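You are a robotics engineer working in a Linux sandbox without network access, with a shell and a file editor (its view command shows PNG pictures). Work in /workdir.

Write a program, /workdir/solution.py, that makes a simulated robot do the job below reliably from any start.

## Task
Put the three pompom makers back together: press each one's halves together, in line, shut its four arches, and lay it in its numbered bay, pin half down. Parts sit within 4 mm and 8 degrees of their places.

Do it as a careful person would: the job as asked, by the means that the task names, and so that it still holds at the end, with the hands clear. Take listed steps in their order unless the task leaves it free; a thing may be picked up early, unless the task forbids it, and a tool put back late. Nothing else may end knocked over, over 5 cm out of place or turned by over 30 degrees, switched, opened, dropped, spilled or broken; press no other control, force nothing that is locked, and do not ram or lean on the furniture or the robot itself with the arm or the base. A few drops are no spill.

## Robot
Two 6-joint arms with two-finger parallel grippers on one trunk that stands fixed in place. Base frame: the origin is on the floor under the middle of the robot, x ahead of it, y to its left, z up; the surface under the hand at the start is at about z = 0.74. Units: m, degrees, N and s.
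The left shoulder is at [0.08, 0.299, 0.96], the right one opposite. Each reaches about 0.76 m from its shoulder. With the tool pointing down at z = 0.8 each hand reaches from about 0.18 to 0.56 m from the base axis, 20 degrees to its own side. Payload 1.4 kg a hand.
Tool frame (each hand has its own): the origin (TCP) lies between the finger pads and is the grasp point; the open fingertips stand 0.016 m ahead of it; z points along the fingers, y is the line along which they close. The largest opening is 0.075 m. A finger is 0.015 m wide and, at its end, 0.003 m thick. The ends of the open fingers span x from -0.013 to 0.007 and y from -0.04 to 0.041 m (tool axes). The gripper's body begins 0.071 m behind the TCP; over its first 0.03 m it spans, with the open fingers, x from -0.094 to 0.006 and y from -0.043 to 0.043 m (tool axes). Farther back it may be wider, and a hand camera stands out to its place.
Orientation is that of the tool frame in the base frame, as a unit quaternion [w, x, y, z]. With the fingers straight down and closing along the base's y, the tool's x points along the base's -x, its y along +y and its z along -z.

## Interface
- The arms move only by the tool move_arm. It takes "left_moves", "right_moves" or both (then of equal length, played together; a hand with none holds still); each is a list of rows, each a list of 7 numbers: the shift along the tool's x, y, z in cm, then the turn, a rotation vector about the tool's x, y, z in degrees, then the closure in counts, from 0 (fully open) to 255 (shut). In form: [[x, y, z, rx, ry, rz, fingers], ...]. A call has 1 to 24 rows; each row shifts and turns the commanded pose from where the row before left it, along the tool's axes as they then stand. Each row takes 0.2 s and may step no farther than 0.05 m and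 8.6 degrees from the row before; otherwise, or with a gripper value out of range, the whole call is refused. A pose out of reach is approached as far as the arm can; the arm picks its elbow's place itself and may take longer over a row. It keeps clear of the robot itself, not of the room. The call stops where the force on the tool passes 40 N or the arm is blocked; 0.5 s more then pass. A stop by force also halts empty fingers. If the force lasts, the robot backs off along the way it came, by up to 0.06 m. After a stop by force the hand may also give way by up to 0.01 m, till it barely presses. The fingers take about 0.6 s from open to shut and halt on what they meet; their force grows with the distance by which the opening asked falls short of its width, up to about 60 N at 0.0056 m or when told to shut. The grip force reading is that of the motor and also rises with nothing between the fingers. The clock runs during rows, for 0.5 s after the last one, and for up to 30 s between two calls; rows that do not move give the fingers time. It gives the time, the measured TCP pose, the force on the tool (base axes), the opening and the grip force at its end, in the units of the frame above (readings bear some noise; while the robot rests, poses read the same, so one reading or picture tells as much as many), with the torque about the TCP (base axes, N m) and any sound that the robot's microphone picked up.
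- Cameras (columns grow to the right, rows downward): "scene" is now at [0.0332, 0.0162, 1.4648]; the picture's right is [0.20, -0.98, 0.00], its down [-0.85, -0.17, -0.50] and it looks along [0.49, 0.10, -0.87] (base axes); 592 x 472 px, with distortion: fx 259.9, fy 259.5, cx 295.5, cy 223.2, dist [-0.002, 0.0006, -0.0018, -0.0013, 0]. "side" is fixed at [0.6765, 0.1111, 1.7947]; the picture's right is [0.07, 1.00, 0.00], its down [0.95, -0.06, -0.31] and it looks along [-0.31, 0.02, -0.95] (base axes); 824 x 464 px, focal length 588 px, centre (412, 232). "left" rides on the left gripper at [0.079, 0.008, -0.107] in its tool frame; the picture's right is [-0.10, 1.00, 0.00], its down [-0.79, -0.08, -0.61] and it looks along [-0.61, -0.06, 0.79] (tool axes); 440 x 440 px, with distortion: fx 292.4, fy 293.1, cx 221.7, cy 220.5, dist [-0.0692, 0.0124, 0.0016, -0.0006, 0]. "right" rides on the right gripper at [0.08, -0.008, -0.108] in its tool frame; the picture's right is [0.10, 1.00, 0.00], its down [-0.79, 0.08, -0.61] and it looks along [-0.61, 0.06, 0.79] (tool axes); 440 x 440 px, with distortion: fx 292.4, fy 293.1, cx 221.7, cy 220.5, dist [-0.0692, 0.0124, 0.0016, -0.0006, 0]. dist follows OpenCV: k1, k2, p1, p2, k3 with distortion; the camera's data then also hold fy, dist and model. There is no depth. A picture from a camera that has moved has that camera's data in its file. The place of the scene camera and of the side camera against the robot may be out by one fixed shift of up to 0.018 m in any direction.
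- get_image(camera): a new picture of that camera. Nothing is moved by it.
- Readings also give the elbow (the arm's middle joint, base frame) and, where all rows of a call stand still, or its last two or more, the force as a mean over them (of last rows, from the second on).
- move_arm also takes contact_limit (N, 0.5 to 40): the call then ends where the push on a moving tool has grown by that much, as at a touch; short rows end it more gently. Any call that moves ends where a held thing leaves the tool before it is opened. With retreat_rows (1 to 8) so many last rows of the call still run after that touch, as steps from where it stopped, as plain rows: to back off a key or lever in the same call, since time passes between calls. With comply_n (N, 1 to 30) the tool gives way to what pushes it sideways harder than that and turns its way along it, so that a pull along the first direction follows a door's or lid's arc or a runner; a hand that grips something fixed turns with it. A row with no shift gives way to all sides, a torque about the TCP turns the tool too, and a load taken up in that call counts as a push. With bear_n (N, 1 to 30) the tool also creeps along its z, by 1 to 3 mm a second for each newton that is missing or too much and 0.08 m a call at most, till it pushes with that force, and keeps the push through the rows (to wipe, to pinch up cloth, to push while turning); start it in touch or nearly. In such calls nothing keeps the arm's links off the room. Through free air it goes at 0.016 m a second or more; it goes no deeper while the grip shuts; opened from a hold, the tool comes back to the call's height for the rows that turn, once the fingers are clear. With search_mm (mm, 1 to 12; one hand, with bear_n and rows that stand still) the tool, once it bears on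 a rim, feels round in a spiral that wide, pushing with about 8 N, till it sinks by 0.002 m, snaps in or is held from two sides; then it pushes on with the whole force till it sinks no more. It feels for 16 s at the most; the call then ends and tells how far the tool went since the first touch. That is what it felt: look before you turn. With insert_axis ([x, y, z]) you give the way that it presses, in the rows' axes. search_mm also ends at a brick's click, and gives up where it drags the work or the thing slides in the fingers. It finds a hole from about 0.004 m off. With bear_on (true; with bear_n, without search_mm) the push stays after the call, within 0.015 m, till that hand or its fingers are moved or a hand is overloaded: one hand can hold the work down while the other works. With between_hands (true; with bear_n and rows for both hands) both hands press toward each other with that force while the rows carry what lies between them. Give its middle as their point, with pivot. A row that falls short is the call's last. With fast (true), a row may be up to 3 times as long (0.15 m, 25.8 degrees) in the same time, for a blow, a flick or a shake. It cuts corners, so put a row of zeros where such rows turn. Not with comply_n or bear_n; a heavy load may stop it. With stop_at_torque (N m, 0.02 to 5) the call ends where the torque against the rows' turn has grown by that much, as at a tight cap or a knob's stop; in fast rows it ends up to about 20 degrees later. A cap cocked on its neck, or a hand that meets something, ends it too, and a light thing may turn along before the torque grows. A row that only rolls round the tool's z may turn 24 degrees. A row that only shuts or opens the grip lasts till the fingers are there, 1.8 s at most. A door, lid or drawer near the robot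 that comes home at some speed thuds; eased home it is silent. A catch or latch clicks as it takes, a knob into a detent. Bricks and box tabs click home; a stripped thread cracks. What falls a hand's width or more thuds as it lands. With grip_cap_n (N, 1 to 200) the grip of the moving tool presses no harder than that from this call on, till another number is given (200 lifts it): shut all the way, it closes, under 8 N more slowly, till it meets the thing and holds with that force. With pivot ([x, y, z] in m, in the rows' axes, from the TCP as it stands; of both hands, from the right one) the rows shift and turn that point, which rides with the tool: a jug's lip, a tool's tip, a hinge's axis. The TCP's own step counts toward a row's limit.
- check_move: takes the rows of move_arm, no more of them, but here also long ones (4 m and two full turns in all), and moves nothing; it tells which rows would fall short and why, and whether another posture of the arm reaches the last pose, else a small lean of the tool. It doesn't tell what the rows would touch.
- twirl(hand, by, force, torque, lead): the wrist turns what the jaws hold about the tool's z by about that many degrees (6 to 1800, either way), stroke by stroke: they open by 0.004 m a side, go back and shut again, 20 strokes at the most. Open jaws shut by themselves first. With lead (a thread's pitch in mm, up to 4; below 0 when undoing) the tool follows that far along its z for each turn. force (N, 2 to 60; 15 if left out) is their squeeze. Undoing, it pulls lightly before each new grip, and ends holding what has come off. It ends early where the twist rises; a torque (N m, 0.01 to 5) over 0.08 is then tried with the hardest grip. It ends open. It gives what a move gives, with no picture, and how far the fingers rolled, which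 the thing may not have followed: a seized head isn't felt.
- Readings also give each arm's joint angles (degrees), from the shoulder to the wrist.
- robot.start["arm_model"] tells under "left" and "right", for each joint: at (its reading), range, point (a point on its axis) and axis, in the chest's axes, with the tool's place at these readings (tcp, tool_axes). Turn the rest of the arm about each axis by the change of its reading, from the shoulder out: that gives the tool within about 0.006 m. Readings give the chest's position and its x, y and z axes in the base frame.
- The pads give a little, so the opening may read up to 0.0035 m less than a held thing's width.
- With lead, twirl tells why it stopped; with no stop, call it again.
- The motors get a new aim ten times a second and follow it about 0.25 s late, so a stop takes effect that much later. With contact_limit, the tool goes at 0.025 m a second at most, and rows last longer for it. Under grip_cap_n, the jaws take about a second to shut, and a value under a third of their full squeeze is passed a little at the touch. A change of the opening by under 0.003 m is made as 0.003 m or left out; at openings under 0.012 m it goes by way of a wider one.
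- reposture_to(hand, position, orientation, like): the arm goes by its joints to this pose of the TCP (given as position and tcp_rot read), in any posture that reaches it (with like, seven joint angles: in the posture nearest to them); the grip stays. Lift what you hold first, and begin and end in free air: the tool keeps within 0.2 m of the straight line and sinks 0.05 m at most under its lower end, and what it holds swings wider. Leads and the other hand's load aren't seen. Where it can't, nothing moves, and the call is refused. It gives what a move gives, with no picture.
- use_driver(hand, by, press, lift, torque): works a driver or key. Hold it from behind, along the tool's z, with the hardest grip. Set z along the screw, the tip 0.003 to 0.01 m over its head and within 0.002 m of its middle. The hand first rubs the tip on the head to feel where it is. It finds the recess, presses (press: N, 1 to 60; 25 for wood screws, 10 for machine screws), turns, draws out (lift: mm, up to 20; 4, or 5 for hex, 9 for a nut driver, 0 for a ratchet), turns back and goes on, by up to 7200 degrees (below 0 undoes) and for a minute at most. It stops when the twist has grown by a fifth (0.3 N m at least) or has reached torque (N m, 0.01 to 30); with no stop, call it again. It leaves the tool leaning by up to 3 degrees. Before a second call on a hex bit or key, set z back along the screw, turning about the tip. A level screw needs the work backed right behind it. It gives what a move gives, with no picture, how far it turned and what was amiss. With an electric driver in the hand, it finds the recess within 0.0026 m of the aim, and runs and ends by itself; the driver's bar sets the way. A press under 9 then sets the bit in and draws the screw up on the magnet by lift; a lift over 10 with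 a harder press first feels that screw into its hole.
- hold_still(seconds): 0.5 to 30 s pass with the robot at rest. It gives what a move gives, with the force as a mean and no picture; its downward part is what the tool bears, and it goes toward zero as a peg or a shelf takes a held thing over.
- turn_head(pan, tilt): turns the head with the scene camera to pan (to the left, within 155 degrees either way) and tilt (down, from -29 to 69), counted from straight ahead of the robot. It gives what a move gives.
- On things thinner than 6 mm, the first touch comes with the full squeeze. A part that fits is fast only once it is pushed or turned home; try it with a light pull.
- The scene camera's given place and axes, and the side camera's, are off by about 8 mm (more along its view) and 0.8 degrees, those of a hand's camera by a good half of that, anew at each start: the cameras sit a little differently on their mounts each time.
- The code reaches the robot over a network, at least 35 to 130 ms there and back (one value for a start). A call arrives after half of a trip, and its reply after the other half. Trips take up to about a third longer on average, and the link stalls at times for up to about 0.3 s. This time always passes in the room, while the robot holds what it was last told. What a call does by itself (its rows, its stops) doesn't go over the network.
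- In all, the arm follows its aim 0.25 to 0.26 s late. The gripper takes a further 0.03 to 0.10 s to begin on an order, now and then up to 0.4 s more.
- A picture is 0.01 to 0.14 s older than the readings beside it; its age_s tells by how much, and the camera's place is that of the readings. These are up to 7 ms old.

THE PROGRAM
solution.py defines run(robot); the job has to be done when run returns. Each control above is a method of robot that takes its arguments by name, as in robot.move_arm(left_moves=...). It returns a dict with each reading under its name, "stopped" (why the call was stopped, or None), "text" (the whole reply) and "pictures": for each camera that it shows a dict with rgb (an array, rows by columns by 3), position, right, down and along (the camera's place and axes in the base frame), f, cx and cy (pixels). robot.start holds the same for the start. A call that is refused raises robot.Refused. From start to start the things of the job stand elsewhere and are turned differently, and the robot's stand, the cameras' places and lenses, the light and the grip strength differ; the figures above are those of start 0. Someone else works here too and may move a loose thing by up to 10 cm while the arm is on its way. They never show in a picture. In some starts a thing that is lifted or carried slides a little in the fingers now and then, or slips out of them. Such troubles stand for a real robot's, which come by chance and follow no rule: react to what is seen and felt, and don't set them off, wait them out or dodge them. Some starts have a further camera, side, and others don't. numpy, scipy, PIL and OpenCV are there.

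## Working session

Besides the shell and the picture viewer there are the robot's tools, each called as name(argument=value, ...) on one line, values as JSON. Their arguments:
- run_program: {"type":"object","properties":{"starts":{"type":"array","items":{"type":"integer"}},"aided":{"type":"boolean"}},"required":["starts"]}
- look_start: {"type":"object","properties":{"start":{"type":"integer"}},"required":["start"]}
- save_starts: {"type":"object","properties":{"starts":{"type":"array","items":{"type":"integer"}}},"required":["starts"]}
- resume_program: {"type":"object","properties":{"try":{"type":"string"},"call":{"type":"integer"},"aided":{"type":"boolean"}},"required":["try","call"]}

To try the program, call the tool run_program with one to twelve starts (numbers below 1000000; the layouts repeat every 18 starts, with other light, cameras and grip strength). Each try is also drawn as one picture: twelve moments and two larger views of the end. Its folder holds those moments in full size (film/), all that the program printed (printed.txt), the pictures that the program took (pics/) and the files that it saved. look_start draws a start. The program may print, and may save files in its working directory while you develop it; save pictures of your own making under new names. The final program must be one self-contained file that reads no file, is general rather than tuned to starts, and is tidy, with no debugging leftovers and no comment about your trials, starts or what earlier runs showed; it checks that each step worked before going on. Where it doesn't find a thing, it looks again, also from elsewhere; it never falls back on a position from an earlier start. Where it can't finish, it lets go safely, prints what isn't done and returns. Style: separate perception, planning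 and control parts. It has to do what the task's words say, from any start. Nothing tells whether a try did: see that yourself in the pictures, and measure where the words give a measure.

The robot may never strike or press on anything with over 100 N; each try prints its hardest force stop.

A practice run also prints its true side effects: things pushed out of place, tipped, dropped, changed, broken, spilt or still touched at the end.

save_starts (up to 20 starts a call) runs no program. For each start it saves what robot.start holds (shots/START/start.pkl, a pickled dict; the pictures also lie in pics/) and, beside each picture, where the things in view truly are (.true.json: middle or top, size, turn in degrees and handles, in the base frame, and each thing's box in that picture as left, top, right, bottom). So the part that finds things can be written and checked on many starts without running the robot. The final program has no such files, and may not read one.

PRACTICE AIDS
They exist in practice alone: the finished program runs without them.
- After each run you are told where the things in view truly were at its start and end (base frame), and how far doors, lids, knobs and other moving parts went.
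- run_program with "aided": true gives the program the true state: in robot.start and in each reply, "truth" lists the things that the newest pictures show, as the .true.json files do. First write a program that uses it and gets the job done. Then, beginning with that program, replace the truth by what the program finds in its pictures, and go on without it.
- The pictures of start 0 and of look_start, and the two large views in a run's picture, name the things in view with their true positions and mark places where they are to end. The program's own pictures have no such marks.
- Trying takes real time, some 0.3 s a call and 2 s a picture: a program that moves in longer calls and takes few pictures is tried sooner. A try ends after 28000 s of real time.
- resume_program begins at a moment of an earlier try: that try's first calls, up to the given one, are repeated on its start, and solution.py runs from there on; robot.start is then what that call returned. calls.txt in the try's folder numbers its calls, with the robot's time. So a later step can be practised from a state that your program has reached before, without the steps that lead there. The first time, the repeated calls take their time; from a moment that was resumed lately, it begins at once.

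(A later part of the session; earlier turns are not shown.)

```bash
cd /workdir; cat src/5_control.py src/6_plan.py
```

```text
# =============================================================================================
# Control: one arm with its gripper and camera
# =============================================================================================

SIDES = {"left": 1, "right": -1}
OWN_GRIPPER = np.r_[box_corners((7,), (-100, 100), (-47, -80)), box_corners((-40,), (-100, 100), (-77, -80))]
FINGER_HULL = np.r_[box_corners((-5.5, 8.5), (0, 2.5), (16,)), box_corners((-52, 11), (0, 19), (-50,))]
BODY_HULLS = (np.r_[box_corners((-52, 11), (-25, 25), (-50,)), box_corners((-95, 11), (-50, 50), (-71, -200))],
              box_corners((0, 100), (-30, 30), (-90, -140)))


def finger_hulls(gap):
    return [(FINGER_HULL + (0, gap / 2, 0)) * (1, side, 1) for side in (1, -1)]


class HandView(View):
    """A picture of a hand's camera, with the hand's own body and the other hand left out."""

    def __init__(self, hand, picture):
        super().__init__(picture, hand.arm.camera(hand.joints))
        self.arm, self.joints, self.gap = hand.arm, hand.joints, hand.gap
        self.hide(apply(hand.pose, OWN_GRIPPER))
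        for hull in finger_hulls(hand.gap):
            self.hide(apply(hand.pose, hull), self.clear_of_fingers)
        for hull in (*finger_hulls(hand.partner.gap), *BODY_HULLS):
            self.hide(apply(hand.partner.pose, hull))
        self.follow_calibration()

    def follow_calibration(self):
        self.camera = self.arm.camera(self.joints)
        self.fingers = [Body(finger_mesh(self.gap), self.arm.tool(self.joints))]


@dataclass
class Load:
    """A part in the fingers: its body in the tool frame, its width, and a pose of the tool at which it can be put down."""
    name: tuple
    body: Body
    width: float
    rest: np.ndarray


class Hand:
    """Brings the tool to true poses in spite of soft joints and friction."""

    FRICTION = np.array([0.27, 0.7, 0.43, 0.4, 0.33, 0.42]) * DEG       # how far each joint trails its command
    STIFFNESS = np.array([80, 80, 80, 10, 10, 10])                      # N m per radian
    STILL = 0.05 * DEG
    NUDGING = [2, 3, 4]                                                 # joints with short levers

    def __init__(self, robot, side):
        self.robot, self.side, self.sign = robot, side, SIDES[side]
        self.arm = ArmModel(robot.start, side)
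        self.joints, self.lead = self.arm.rest, np.zeros(6)             # the command is joints + lead
        self.closure, self.heard, self.load, self.partner = 0, "", None, None
        self.home = shift(0.23, 0.46 * self.sign, 0.95) @ tool_down(0.6 * self.sign)
        self._read(robot.start)

    @property
    def pose(self):
        return self.arm.tool(self.joints)

    @property
    def parked(self):
        return distance(self.pose, self.home) < 0.06

    @property
    def carried(self):
        return self.load.body.at(self.pose @ self.load.body.pose)

    def holding_at(self, place):
        """The tool pose that has the load at this place."""
        return place @ inverse(self.load.body.pose)

    def _read(self, reply):
        """Takes the joint readings, refined by the position reading."""
        def reading(name):
            return np.array(reply[f"{self.side}_{name}"])

        joints = reading("joint angles")[MOVING_JOINTS] * DEG
        tool, rates = self.arm.forward(joints, False)
        joints += np.linalg.pinv(rates[:3]) @ (reading("position") - tool[:3, 3])
        self.lead, self.joints = self.lead - (joints - self.joints), joints
        self.gap = float(reading("finger_gap"))

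    def _send(self, commands, **options):
        """Commands these joint angles, row by row."""
        for first in range(0, len(commands), 24):
            part = np.array([self.joints + self.lead, *commands[first:first + 24]])
            poses = self.arm.tool(part, False)
            steps = np.linalg.inv(poses[:-1]) @ poses[1:]
            rows = [[*row, self.closure] for row in np.c_[steps[:, :3, 3] * 100, rotation_vector(steps) / DEG].tolist()]
            try:
                reply = self.robot.move_arm(**{self.side + "_moves": rows}, **options)
            except self.robot.Refused as refusal:
                raise Setback(f"the {self.side} hand's move was refused: {refusal}") from refusal
            self.lead = part[-1] - self.joints
            self._read(reply)
            self.partner._read(reply)
            self.heard = reply["text"].partition("heard:")[2].partition("\n")[0]
            trouble = reply["stopped"] or f"{self.side} hand out of reach" in reply["text"] and "out of reach"
            if trouble:
                self.lead = np.zeros(6)
            if self.load and self.gap < self.load.width - 4 * MM:
                self.load, trouble = None, "the part slipped out"
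            if trouble:
                raise Setback(f"the {self.side} hand was stopped: {trouble}")

    def _track(self, goals, step):
        """Joint angles along straight lines through the goals."""
        track, here = [self.joints], self.pose
        for goal in goals:
            change = difference(here, goal)
            count = int(max(np.linalg.norm(change[:3]) / step, np.linalg.norm(change[3:]) / (6 * DEG))) + 1
            for share in np.arange(1, count + 1) / count:
                track.append(self.arm.reach(displaced(here, change * share), track[-1]))
            here = goal
        return track

    def _drive(self, track, touching=False):
        """Follows the track, leading each joint that has to move by its friction."""
        lead, commands, anchor = np.clip(self.lead, -self.FRICTION / 2, self.FRICTION / 2), [], track[0]
        for joints in track[1:]:
            moving = np.abs(joints - anchor) > self.STILL
            lead = np.where(moving, self.FRICTION * np.clip((joints - anchor) / (2 * self.STILL), -1, 1), lead)
            anchor = np.where(moving, joints, anchor)
            commands.append(joints + lead)
        wound = self.lead - np.clip(self.lead, -2 * self.FRICTION, 2 * self.FRICTION)
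        self._send([self.joints + self.lead - wound * share for share in (0.5, 1) if wound.any()] + commands)
        if not touching:
            trust = np.interp(np.abs(self.joints - track[0]) / DEG, (0.1, 0.2, 2, 10), (0, 0.3, 0.3, 0.8))
            self.lead = np.clip(self.lead + trust * (lead - self.lead), -1.25 * self.FRICTION, 1.25 * self.FRICTION)

    def move(self, *goals, step=0.02, touching=False):
        """Moves along straight lines; touching says that the tool may end up held back by something."""
        self._drive(self._track(goals, step), touching)

    def nudge(self, goal, within=1 * MM, slack=1.0, tries=5):
        """Corrects a small error of position; in height, slack times as much will do."""
        for _ in range(tries):
            tool, rates = self.arm.forward(self.joints)
            error = (goal - tool)[:3, 3]
            if abs(error[2]) < slack * within and np.linalg.norm(error[:2]) < within:
                return
            weight = np.array([1, 1, 1 / slack])
            joints = self.joints.copy()
            joints[self.NUDGING] += np.linalg.lstsq(np.r_[rates[:3, self.NUDGING] * weight[:, None], 0.02 * np.eye(3)],
                                                    np.r_[0.85 * error * weight, 0, 0, 0], rcond=None)[0]
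            self._drive([self.joints, joints])

    def go(self, goal):
        """Swings through free air to a pose, the tool's point on a straight line where the arm allows."""
        start, target = self.pose, self.arm.reach(goal)
        count = int(max(distance(start, goal) / 0.03, np.abs(target - self.joints).sum() / (9 * DEG),
                        np.linalg.norm(difference(start, goal)[3:]) / (5 * DEG))) + 1
        shares = np.r_[np.arange(count), count - 0.5, count - 0.15, count][:, None] / count
        between = self.joints + (target - self.joints) * shares
        poses = self.arm.tool(between)
        poses[:, :3, 3] = start[:3, 3] + (goal - start)[:3, 3] * shares
        straight, reached = self.arm.solve(poses, between)
        self._drive(straight if reached.all() else between)

    def park(self):
        if not self.parked:
            self.go(self.home)

    def bear_down(self, force, point=(0, 0, TIP), rows=4):
        """Winds the soft joints up so that this point of the tool bears down on what it touches."""
        tool, rates = self.arm.forward(self.joints)
        lead = rates.T @ np.r_[0, 0, -force, np.cross(tool[:3, :3] @ point, (0, 0, -force))] / self.STIFFNESS
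        self._send([self.joints + self.lead + (lead - self.lead) * share for share in np.arange(1, rows + 1) / rows])

    def open(self, gap=MAX_GAP):
        closure, self.load = round(255 * (1 - min(gap / MAX_GAP, 1))), None
        if closure != self.closure:
            self.closure = closure
            self._send([self.joints + self.lead])

    def shut(self, force):
        if self.closure != 255:
            self.closure = 255
            self._send([self.joints + self.lead] * 3, grip_cap_n=force)

    def view(self):
        return HandView(self, self.robot.get_image(camera=self.side)["pictures"][self.side])


# =============================================================================================
# Planning: grips, ways and places to work
# =============================================================================================

FROM_PADS = shift(-1.5 * MM, 0, -9.5 * MM)      # the TCP, from where the pads grip
FROM_TIPS = shift(-1.5 * MM, 0, -TIP)
FAR_LOOK, NEAR_LOOK, HUB_LOOK = shift(z=-0.09), shift(z=-0.035), shift(z=-0.06)
HUB_TOP = shift(z=17 * MM)
STAND_FRONT, STAND_TOP = 0.15, 0.835
BULKS = np.array([(0, 0, 16, 48), (0, 0, -80, 64), (80, 0, -107, 50)]) * MM      # balls around the hand: x, y, z, radius
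SWEEP_START, SWEEP_END = 205 * DEG, -8 * DEG
SWEPT_END = {"right": 0, "left": 1}
BENCH_YAW = -55 * DEG
DETOUR = 1.5                                    # cost of setting a thing down once more


@dataclass(frozen=True)
class Hold:
    """A way to grip a part: the pads' height on it, its width there, and the headings that suit."""
    height: float
    width: float
    opening: float
    force: float
    headings: tuple

    def grips(self, pitch_weight):
        """Tool poses in the part's frame, with their costs."""
        options = list(product(self.headings, (0, 180), (-20, -10, 0, 10, 20, 28, 35, 40, 45)))
        grips = [shift(z=self.height) @ tool_down((heading + flip) * DEG, pitch * DEG) @ FROM_PADS for heading, flip, pitch in options]
        heading, _, pitch = np.array(options).T
        grazing = 3 * ramp(pitch, 20, 45) ** 2
        return np.array(grips), pitch_weight * (pitch / 30) ** 2 + grazing + 0.2 * (heading / 45) ** 2 * (max(self.headings) < 60)


def ring_hold(size):
    return Hold(6.5 * MM, size * MM, (size + 15) * MM, 30, (0, -15, 15, -30, 30, -45, 45))


def hold_for(name, body):
    """A pin half is taken by its boss, a shut maker by its upper ring, all else by the disc on top."""
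    size, kind = name
    if kind == "pin":
        return Hold(-3.5 * MM, 8.3 * MM, 26 * MM, 25, tuple(range(-80, 81, 20)))
    if kind == "maker" and is_shut(body):
        return ring_hold(size)
    return Hold(14.5 * MM, disc_width(size) - 1.6 * MM, disc_width(size) + 16 * MM, 40, (0, -15, 15, -30, 30))


def is_shut(body):
    return np.abs(body.angles).max() < 15 * DEG


def sweep_point(size, side, angle):
    """Where the fingertips push, in the maker's frame, when that hand's arches stand at this angle."""
    hinge = turn(z=SWEPT_END[side] * np.pi) @ shift(hinge_reach(size)) @ turn(z=angle)
    return pose(apply(hinge, (-hinge_reach(size), -(size / 2 + 3) * MM, -9.5 * MM)))


def sweep_zone(size):
    """Points, in the maker's frame, over which arches and fingertips pass."""
    reach = hinge_reach(size)
    arches = polar(np.linspace(0.2, 1, 6)[:, None] * (2 * reach + 11 * MM), np.linspace(180, 355, 24) * DEG)
    fingers = polar(np.linspace(0.5, 1, 3)[:, None] * (np.hypot(reach, size / 2 * MM) + 14 * MM), np.linspace(0, 80, 8) * DEG)
    one_end = at_height(np.r_[arches.reshape(-1, 2), fingers.reshape(-1, 2)] + (reach, 0), 0)
    return np.r_[one_end, -one_end]


def thinned(points, spacing):
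    return points[np.unique(np.rint(points / spacing), axis=0, return_index=True)[1]]


def footprint(body):
    return thinned(body.at(np.eye(4)).faces().reshape(-1, 3) * (1, 1, 0), 7 * MM)


def wireframe(corners, spacing):
    shares = np.linspace(0, 1, 12)[:, None, None, None]
    return thinned((corners[:, None] * shares + corners * (1 - shares)).reshape(-1, 3), spacing)


@lru_cache(None)
def hand_points(gap):
    """Points on the parts of the fingers and of the gripper that can come near the board."""
    fingers = np.concatenate([wireframe(hull, 7 * MM) for hull in finger_hulls(gap)])
    body = np.concatenate([wireframe(hull[hull[:, 2] > -0.1], 22 * MM) for hull in BODY_HULLS])
    return fingers[fingers[:, 2] > -20 * MM], body


def strain(arm, tools):
    """Cost of having the tool at each pose; infinite out of reach and at the robot's stand."""
    flat = tools.reshape(-1, 4, 4)
    seeds, cost = arm.posture(flat), np.full(len(flat), np.inf)
    wrists = np.linalg.norm(flat[:, :2, 3] - 0.2 * flat[:, :2, 2] - arm.points[0, :2], axis=1)
    likely = np.flatnonzero((np.abs(seeds[:, 5]) < 135 * DEG) & (wrists < 0.62))
    joints, reached = arm.solve(flat[likely], seeds[likely], 1e-3, 9)
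    as_read, ease = arm.tool(joints, False), arm.ease(joints)
    bulks = apply_all(as_read, BULKS[:, :3])
    spare = (np.hypot((bulks[..., 0] - STAND_FRONT).clip(0), (bulks[..., 2] - STAND_TOP).clip(0)) - BULKS[:, 3]).min(1)
    spare = np.minimum(spare, as_read[:, 0, 3] - 0.215)
    cost[likely] = np.where(reached & (spare > 0) & (ease > 3 * DEG),
                            2 * ramp(spare, 20 * MM, 0) ** 2 + 2 * ramp(ease, 12 * DEG, 3 * DEG) ** 2, np.inf)
    return cost.reshape(tools.shape[:-2])


def easiest(hand, tools):
    return tools[np.argmin(strain(hand.arm, np.array(tools)))]


class Ground:
    """How far each point over the board is from each thing that lies there."""

    def __init__(self, board, things):
        self.board, self.low = board, board[:2, 3] - BOARD_HALF - 0.2
        self.shape = np.int32((BOARD_HALF + 0.2) * 2 / CELL)
        self.away, self.top = {}, {}
        for name, body in things.items():
            faces, edges = body.faces(), np.zeros(self.shape, np.uint8)
            cv2.polylines(edges, list(np.int32((faces[..., :2] - self.low)[..., ::-1] / CELL + 0.5)), True, 1)
            cv2.drawContours(edges, cv2.findContours(edges, cv2.RETR_EXTERNAL, cv2.CHAIN_APPROX_SIMPLE)[0], -1, 1, -1)
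            self.away[name], self.top[name] = cv2.distanceTransform(1 - edges, cv2.DIST_L2, 5) * CELL, faces[..., 2].max()

    def cells(self, points):
        cells = np.int32((points[..., :2] - self.low) / CELL + 0.5).clip(0, self.shape - 1)
        return cells[..., 0] * self.shape[1] + cells[..., 1]

    def rooms(self, points):
        """For each thing, how near each set of points comes to it, seen from above."""
        cells = self.cells(points)
        return {name: away.ravel()[cells].min(-1) for name, away in self.away.items()}

    def crowding(self, tools, gap, without):
        """Cost of how near a hand at each pose comes to things, to the board and to the card behind it."""
        fingers, body = (apply_all(tools, points) for points in hand_points(gap))
        points = np.concatenate([fingers, body], -2)
        cells, clear = self.cells(points), body[..., 2].min(-1) - BOARD_TOP - 5 * MM
        for name in set(self.away) - set(without):
            gaps = np.hypot(self.away[name].ravel()[cells], (points[..., 2] - self.top[name]).clip(0))
            clear = np.minimum(clear, gaps.min(-1))
        behind = points[..., 0] - 0.15 * (points[..., 2] - BOARD_TOP) - self.board[0, 3] - BOARD_HALF[0]
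        return 6 * ramp(clear, 12 * MM, 0) ** 2 + 4 * ramp(behind.max(-1), -20 * MM, 30 * MM) ** 2


@dataclass
class Transfer:
    """A hand takes a part with this grip and carries it through these poses, the last being where it is to lie."""
    cost: float
    hand: Hand = None
    hold: Hold = None
    grip: np.ndarray = None
    path: np.ndarray = None
    final: bool = True


@dataclass
class Bench:
    """A place at which a maker can be joined and shut, and what has to make room first."""
    cost: float
    place: np.ndarray = None
    blockers: tuple = ()


class Planner:
    """Weighs the options for the scene as it is now; whim adds chance, so that a retry goes another way."""

    def __init__(self, hands, board, things, whim):
        self.hands, self.board, self.things, self.whim = hands, board, things, whim
        self.ground = Ground(board, things)

    def _places(self, height, yaws, margin, spacing):
        xs, ys = (np.arange(-(half // step), half // step + 1) * step for half, step in zip(BOARD_HALF - margin, spacing))
        return np.array([level(*apply(self.board, (x, y, height)), yaw) for x, y, yaw in product(xs, ys, yaws)])

    def _edge_cost(self, places):
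        inside = (BOARD_HALF - np.abs(apply(inverse(self.board), places[:, :3, 3])[:, :2])).min(1)
        return np.where(inside > 0.03, ramp(inside, 0.08, 0.04) ** 2, np.inf)

    def _carry_path(self, name, start, goal, swing):
        """Level poses just high enough to pass over everything, from above the start down to the goal."""
        path = np.array([level(*(start[:3, 3] + (goal - start)[:3, 3] * share), yaw_of(start) + swing * share)
                         for share in np.linspace(0, 1, 5)])
        rooms = self.ground.rooms(apply_all(path, footprint(self.things[name])))
        tops = [self.ground.top[other] for other, room in rooms.items() if other != name and room.min() < 0.04]
        carried = path.copy()
        carried[:, 2, 3] = max([BOARD_TOP + 16 * MM] + tops) + 14 * MM + REST[name[1]]
        return np.r_[carried, path[-1:]]

    def transfer(self, name, start, goal, base=None):
        """The best way to carry a part in one go; base is the thing that it is put on or into."""
        hold, without = hold_for(name, self.things[name]), [name, base, *company(self.things, name)]
        grips, costs = hold.grips(3.0 if base and base != HOLDER else 0.7)
        costs = costs + self.ground.crowding(start @ grips, hold.opening, without)
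        swing = wrap(yaw_of(goal) - yaw_of(start), np.pi)
        paths = [self._carry_path(name, start, goal, turned) for turned in (swing, swing - np.copysign(np.pi, swing))]
        best = Transfer(np.inf)
        for hand in self.hands:
            taking = costs + strain(hand.arm, np.array([start @ grips, start @ grips @ FAR_LOOK])).max(0)
            for path, turning in zip(paths, (abs(swing), np.pi - abs(swing))):
                able = np.flatnonzero(taking < best.cost)
                total = taking[able] + 0.15 * turning + self.whim(len(able)) + strain(hand.arm, path[-1] @ grips[able])
                able, total = able[total < best.cost], total[total < best.cost]
                total += self.ground.crowding(path[-1] @ grips[able], hold.opening, without)
                total += strain(hand.arm, path[:-1, None] @ grips[able]).max(0) / 2
                if total.min(initial=np.inf) < best.cost:
                    best = Transfer(total.min(), hand, hold, grips[able[total.argmin()]], path)
        return best

    def free_spots(self, name, count, keep_free=None):
        """Handy places where a part can be set down, the best first."""
        body, side = self.things[name], {"pin": 1, "socket": -1, "maker": 0}[name[1]]
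        places = self._places(REST[name[1]], np.arange(6) * 30 * DEG, 0.04, (0.025, 0.03))
        points = apply_all(places, footprint(body))
        room = np.min([room for other, room in self.ground.rooms(points).items() if other != name], 0)
        if keep_free is not None:
            room = np.minimum(room, cKDTree(keep_free[:, :2]).query(points[..., :2], distance_upper_bound=0.05)[0].min(1) - 0.01)
        cost = np.linalg.norm(places[:, :2, 3] - (0.38, 0.24 * side), axis=1) / 0.1 + self._edge_cost(places)
        cost = cost + np.where(room > 8 * MM, 3 * ramp(room, 30 * MM, 8 * MM) ** 2, np.inf) + self.whim(len(places))
        return [places[index] for index in np.argsort(cost)[:count] if np.isfinite(cost[index])]

    def route(self, name, goal, base=None):
        """The next transfer toward a goal: to the goal itself, or to a spot from which a better grip can be had."""
        start = self.things[name].pose
        best = self.transfer(name, start, goal, base)
        least = best.cost
        for spot in self.free_spots(name, 24) if least > DETOUR + 0.5 else ():
            onward = self.transfer(name, spot, goal, base).cost + DETOUR
            if onward + 0.3 < least:
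                first = self.transfer(name, start, spot)
                if onward + first.cost / 2 < least:
                    best, least = replace(first, final=False), onward + first.cost / 2
        if not np.isfinite(least):
            raise Setback(f"no way was found to carry the {title(name)}")
        return best

    def aside(self, name, keep_free):
        """A spot for a part that has to make room."""
        spots = self.free_spots(name, 16, keep_free)
        if not spots:
            raise Setback(f"there is no room for the {title(name)}")
        costs = [self.transfer(name, self.things[name].pose, spot).cost + 0.05 * rank for rank, spot in enumerate(spots)]
        return spots[np.argmin(costs)]

    def _leans(self, size, places, without):
        """Cost of shutting a maker at each place, and for each hand the lean that suits there."""
        pitches = np.array([0, -12, 15, 28]) * DEG
        total, chosen = 0, {}
        for hand in self.hands:
            leans = np.array([tool_down(75 * DEG, pitch, -35 * DEG * hand.sign) @ FROM_TIPS for pitch in pitches])
            low = [sweep_point(size, hand.side, angle) for angle in np.linspace(SWEEP_START, SWEEP_END, 5)]
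            stations = np.array([*(point @ leans for point in low), raised(low[0], 0.04) @ leans, HUB_TOP @ leans @ HUB_LOOK])
            tools = places[:, None, None] @ stations
            cost = strain(hand.arm, tools).max(1) + self.ground.crowding(tools[:, :5], 0.0, without).max(1) + (pitches / (25 * DEG)) ** 2
            total, chosen[hand.side] = total + cost.min(1), leans[cost.argmin(1)]
        return total, chosen

    def _joining_cost(self, size, place):
        """Cost of bringing the socket half onto a pin half here, directly or with a change of grip."""
        socket = size, "socket"
        grips, costs = hold_for(socket, None).grips(3.0)
        regripped = DETOUR + min((strain(hand.arm, place @ grips) + costs).min() for hand in self.hands)
        return min(regripped, self.transfer(socket, self.things[socket].pose, place, (size, "pin")).cost)

    def bench(self, size):
        """The best place to join and shut the maker of this size."""
        joined = (size, "maker") in self.things
        lower = (size, "maker" if joined else "pin")
        places = self._places(HALF_HEIGHT, np.array([-40, -55, -70, -85]) * DEG, 0.04, (0.0125, 0.025))
        places = np.r_[[levelled(self.things[lower].facing(BENCH_YAW).pose)], places[np.abs(places[:, 1, 3]) < 0.25]]
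        rooms = self.ground.rooms(apply_all(places, sweep_zone(size)))
        del rooms[lower]
        if not joined:
            rooms[size, "socket"] = self.ground.rooms(apply_all(places, footprint(self.things[lower])))[size, "socket"]
        fixed = [HOLDER, *company(self.things, HOLDER)]
        cost = self._edge_cost(places) + self.whim(len(places)) + DETOUR * (np.arange(len(places)) > 0)
        cost += 0.5 * (places[:, 1, 3] / 0.2) ** 2 + 0.3 * ((yaw_of(places) - BENCH_YAW) / (20 * DEG)) ** 2
        for name, room in rooms.items():
            cost = cost + np.where(room > 8 * MM, ramp(room, 20 * MM, 8 * MM) ** 2, np.inf if name in fixed else DETOUR)
        blockers = [tuple(name for name, room in rooms.items() if room[index] <= 8 * MM) for index in range(len(places))]
        benches = []
        for group in sorted(set(blockers), key=len):
            limit = min((bench.cost for bench in benches), default=np.inf) + DETOUR
            own = np.flatnonzero([others == group for others in blockers] & (cost < limit))
            if len(own):
                total = cost[own] + self._leans(size, places[own], [lower, (size, "socket"), *group])[0]
                benches += [Bench(total[index], places[own[index]], group) for index in np.argsort(total)[:40]]
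        best = Bench(np.inf)
        for bench in sorted(benches, key=lambda bench: bench.cost)[:30]:
            if bench.cost < best.cost and not joined:
                bench.cost += self._joining_cost(size, bench.place)
            best = min(best, bench, key=lambda bench: bench.cost)
        return best

    def leans_at(self, size, place):
        """Each hand's lean for shutting a maker where it lies."""
        cost, leans = self._leans(size, place[None], [(size, "maker")])
        if not np.isfinite(cost[0]):
            raise Setback(f"the {title((size, 'maker'))} is out of one hand's reach")
        return {side: lean[0] for side, lean in leans.items()}


def survey_pose(hand, board, outward, whim):
    """A tool pose from which the camera overlooks the board's depth, this far to the hand's side of its middle."""
    poses, costs = [], []
    sideways, heading = 0.04 * np.tanh(whim(1) - whim(1))[0], 0.4 * np.tanh(whim(1) - whim(1))[0]
    for pitch, height in product(np.arange(-10, 26, 5) * DEG, (0.34, 0.32, 0.3, 0.27, 0.24)):
        axes = tool_down(heading, pitch)
        camera = board[:3, 3] + (-BOARD_HALF[0] - 0.045 - height * np.tan(pitch), hand.sign * outward + sideways, height)
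        poses.append(pose(camera) @ axes @ pose(-hand.arm.mount()[:3, 3]))
        costs.append(((pitch - 5 * DEG) / (15 * DEG)) ** 2 + (0.34 - height) / 0.04)
    return poses[np.argmin(costs + strain(hand.arm, np.array(poses)))]
```

```bash
cd /workdir; cat src/7_scene.py
```

```text
# =============================================================================================
# Perception: the scene as last seen
# =============================================================================================

FIRM = 0.003                    # freedom of an arch that nothing has touched


def freedom_in_grip(body, slide=3 * MM):
    return freedom(body, slide, slide, slide / 0.05, slide / 0.05, FIRM)


def bay_offset(holder, maker, size):
    """Shift and turn of a maker from its place in the holder."""
    return difference(bay_pose(holder, size), maker.facing(yaw_of(holder)).pose)


class Scene:
    """The board and the things on it; every sighting also improves the calibration."""

    def __init__(self, hands):
        self.board, self.things, self.joined = None, {}, set()
        self.calibration = Calibration(hand.arm for hand in hands)

    def see_fingers(self, hand):
        view = hand.view()
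        guess = view.fingers.pop()
        fit, = fit_bodies(view, [guess], freedoms=[freedom(guess, 6 * MM, 6 * MM, 0.3 * DEG, 0.3 * DEG)])
        self.calibration.see_fingers(hand.arm, apply(inverse(view.camera) @ fit.body.pose, (0, 0, TIP)))
        self.calibration.solve()

    def see_board(self, picture):
        score, board = find_board(View(picture, camera_pose(picture)))
        self.board = board if score > 0.25 else None

    def look(self, hand):
        view = hand.view()
        view.mark_board(self.board)
        return view

    def put(self, name, body):
        """Sets where a thing is; what lies in the holder goes along with it."""
        if name == HOLDER:
            for other in company(self.things, HOLDER) if HOLDER in self.things else ():
                self.things[other] = self.things[other].at(body.pose @ inverse(self.things[HOLDER].pose) @ self.things[other].pose)
            body = Body(holder_mesh(), body.pose)
        self.things[name] = body

    def remove(self, name):
        self.calibration.forget(name)
        return self.things.pop(name, None)

    def note(self, *sightings):
        """Things that lie on the bare board tell how the camera truly stands."""
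        in_camera = []
        for sighting in sightings:
            name, body = sighting.name, sighting.fit.body
            self.put(name, body.facing(yaw_of(self.things[name].pose)) if name in self.things else body)
            in_camera.append(inverse(sighting.view.camera) @ self.things[name].pose)
        for sighting, seen in zip(sightings, in_camera):
            name, view = sighting.name, sighting.view
            if name == HOLDER or on_board(self.board, self.things[name].pose[:3, 3]) and not company(self.things, name):
                self.calibration.see_lying(view.arm, view.joints, name, seen, sighting.fit, BOARD_TOP + REST[name[1]])
        self.calibration.solve()
        for sighting, seen in zip(sightings, in_camera):
            sighting.view.follow_calibration()
            self.put(sighting.name, self.things[sighting.name].at(sighting.view.camera @ seen))

    def search_holder(self, view):
        top, known = TopView([view], self.board, 0.012), [laden_holder(self.things)] if HOLDER in self.things else []
        guesses = known + [Body(known[0].mesh if known else holder_mesh(), top.find_holder())]
        sighting = best_of(sight(top, HOLDER, guess, slide=0.03, rise=0.03) for guess in guesses)
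        if sighting and sighting.fit.agreement > 0.6:
            self.note(sighting)
            return True
        return False

    def search_parts(self, views):
        """Finds all parts anew in views of the whole board, the most striking colours first."""
        holder = self.things[HOLDER]
        taken, known = [], holder.faces()[np.isin(holder.mesh.material, list(LABEL.values()))]
        for size in reversed(SIZES):
            for view in views:
                view.follow_calibration()
            top = TopView(views, self.board, 0.026 if size in self.joined else 0.012, known)
            top.rule_out_behind(self.things[HOLDER].pose)
            found = self._search_size(top, size, taken)
            for kind in {"pin", "socket", "maker"} - set(found):
                self.remove((size, kind))
            self.note(*found.values())
            taken += [sighting.fit.body.pose for sighting in found.values()]
            known = np.concatenate([known, *(sighting.fit.body.faces() for sighting in found.values())])
            if "maker" not in found and len(found) == 2:
                self.joined.discard(size)
            elif "maker" in found and size not in self.joined:
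                self.split(size)

    def _search_size(self, top, size, taken):
        """A maker or its two halves: where they were, or else wherever they show."""
        def complete():
            return any(all(kind in found and found[kind].fit.agreement > 0.8 for kind in kinds) for kinds in (("maker",), halves))

        halves, found = ("pin", "socket"), {}
        expected = ("maker",) if size in self.joined else halves
        for name in {(size, kind) for kind in expected} & set(self.things):
            if HOLDER in company(self.things, name):
                sighting = sight(top, name, self.things[name], [laden_holder(self.things, name)],
                                 slide=3 * MM, rise=2 * MM, tilt=0.03, spin=0.05, swing=0.02)
                if sighting:
                    return {name[1]: sighting}
            else:
                guess = self.things[name].at(raised(self.things[name].pose, BOARD_TOP + REST[name[1]] - self.things[name].pose[2, 3]))
                if sighting := sight(top, name, guess, slide=0.01, rise=0.008, tilt=0.05, swing=0.05):
                    found[name[1]] = sighting
        for kinds, openings in ((expected, (0, WIDE_OPEN)), (("maker", *halves), ANY_OPENING)):
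            if not complete():
                for sighting in filter(None, recognise_parts(top, size, kinds, openings, taken)):
                    rivals = [kind for kind, other in found.items()
                              if kind == sighting.name[1] or distance(other.fit.body.pose, sighting.fit.body.pose) < 0.025]
                    if best_of([*map(found.get, rivals), sighting]) is sighting:
                        found = {kind: other for kind, other in found.items() if kind not in rivals} | {sighting.name[1]: sighting}
                    if complete():
                        break
        if all(kind in found for kind in halves):
            return {kind: found[kind] for kind in halves}
        return {"maker": found["maker"]} if "maker" in found else found

    def split(self, size):
        """Counts a maker as two halves that only lie on each other."""
        maker = self.remove((size, "maker"))
        self.joined.discard(size)
        for kind, angles in zip(("pin", "socket"), maker.angles.reshape(2, 2)):
            self.things[size, kind] = Body(part_mesh(size, kind), maker.pose, angles)

    def _group(self, name):
        """The bodies that have to be fitted together to see this thing, itself first."""
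        if name == HOLDER:
            return {name: laden_holder(self.things)}
        return {name: self.things[name]} | {other: laden_holder(self.things, name) if other == HOLDER else self.things[other]
                                            for other in company(self.things, name)}

    def locate(self, hand, name, reach=0.015, swing=0.05):
        """Measures a thing that should be within about this reach of where it was last seen."""
        view, group = self.look(hand), self._group(name)
        guesses, freedoms = list(group.values()), [freedom(body, reach, reach / 3, 0.04, swing=swing) for body in group.values()]
        if hand.load:
            guesses.append(hand.carried)
            freedoms.append(freedom_in_grip(hand.carried))
        fits = best_fits(view, guesses, freedoms, [WIDE_BY_COLOUR, NEAR_BY_SHADE] + [FAR_BY_COLOUR] * (len(group) == 1))
        if len(fits) == 1 and name != HOLDER:
            others = np.concatenate([body.faces() for other, body in self.things.items() if other != name])
            fits = [ColourEvidence(view, name[0], others).corrected(fits[0])]
        change = fits[0].body.change_from(guesses[0])
        if not convincing(fits[0], name) or np.linalg.norm(change[:2]) > 0.025 or abs(change[5]) > 20 * DEG:
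            self.calibration.forget(name)
            raise Setback(f"the {title(name)} is not where it was")
        if hand.load and convincing(fits[-1], hand.load.name):
            hand.load.body = fits[-1].body.at(inverse(hand.pose) @ fits[-1].body.pose)
        self.note(*reversed([Sighting(other, view, fit) for other, fit in zip(group, fits)]))
        return self.things[name]

    def see_load(self, hand):
        """Measures how the part sits in the fingers."""
        view, freedoms = self.look(hand), [freedom_in_grip(hand.carried, 5 * MM)]
        fit, = best_fits(view, [hand.carried], freedoms, (NEAR_BY_SHADE, NEAR_BY_COLOUR, WIDE_BY_COLOUR))
        if not convincing(fit, hand.load.name):
            raise Setback(f"the {title(hand.load.name)} is not in the fingers as it should be")
        hand.load.body = fit.body.at(inverse(hand.pose) @ fit.body.pose)

    def still_lies(self, hand, pin):
        """Whether the pin half shows on the board, beside where it would hang if it had come along with the socket half."""
        view, guess = self.look(hand), self.things[pin]
        view.usable *= view.clear_of_fingers * (1 - view.silhouette(joined(pin[0], guess, hand.carried).faces(), 9))
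        try:
            fit, = fit_bodies(view, [guess], (), NEAR_BY_SHADE, [freedom(guess, 5 * MM, 2 * MM, 0.02, 0.05, FIRM)])
        except Setback:
            return False
        return convincing(fit, pin)

    def see_over(self, hand, base):
        """Measures the load and the thing close under it in one picture; gives the load's pose."""
        view, lower = self.look(hand), self._group(base)[base]

        def fit_both(slide):
            freedoms = [freedom(lower, 4 * MM, 0.8 * MM, 0.005, 0.01, FIRM), freedom_in_grip(hand.carried, slide)]
            return fit_bodies(view, [lower, hand.carried], (), NEAR_BY_SHADE, freedoms)

        fits, after_slide = fit_both(0.3 * MM), fit_both(4 * MM)
        if after_slide[1].agreement > fits[1].agreement + 0.03:
            fits = after_slide
            hand.load.body = fits[1].body.at(inverse(hand.pose) @ fits[1].body.pose)
        if not (convincing(fits[0], base) and convincing(fits[1], hand.load.name)):
            raise Setback(f"the {title(hand.load.name)} is not over the {title(base)}")
        found = fits[0].body.pose
        self.put(base, lower.at(level(*found[:2, 3], lower.pose[2, 3], yaw_of(found))))
        return fits[1].body.pose
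```

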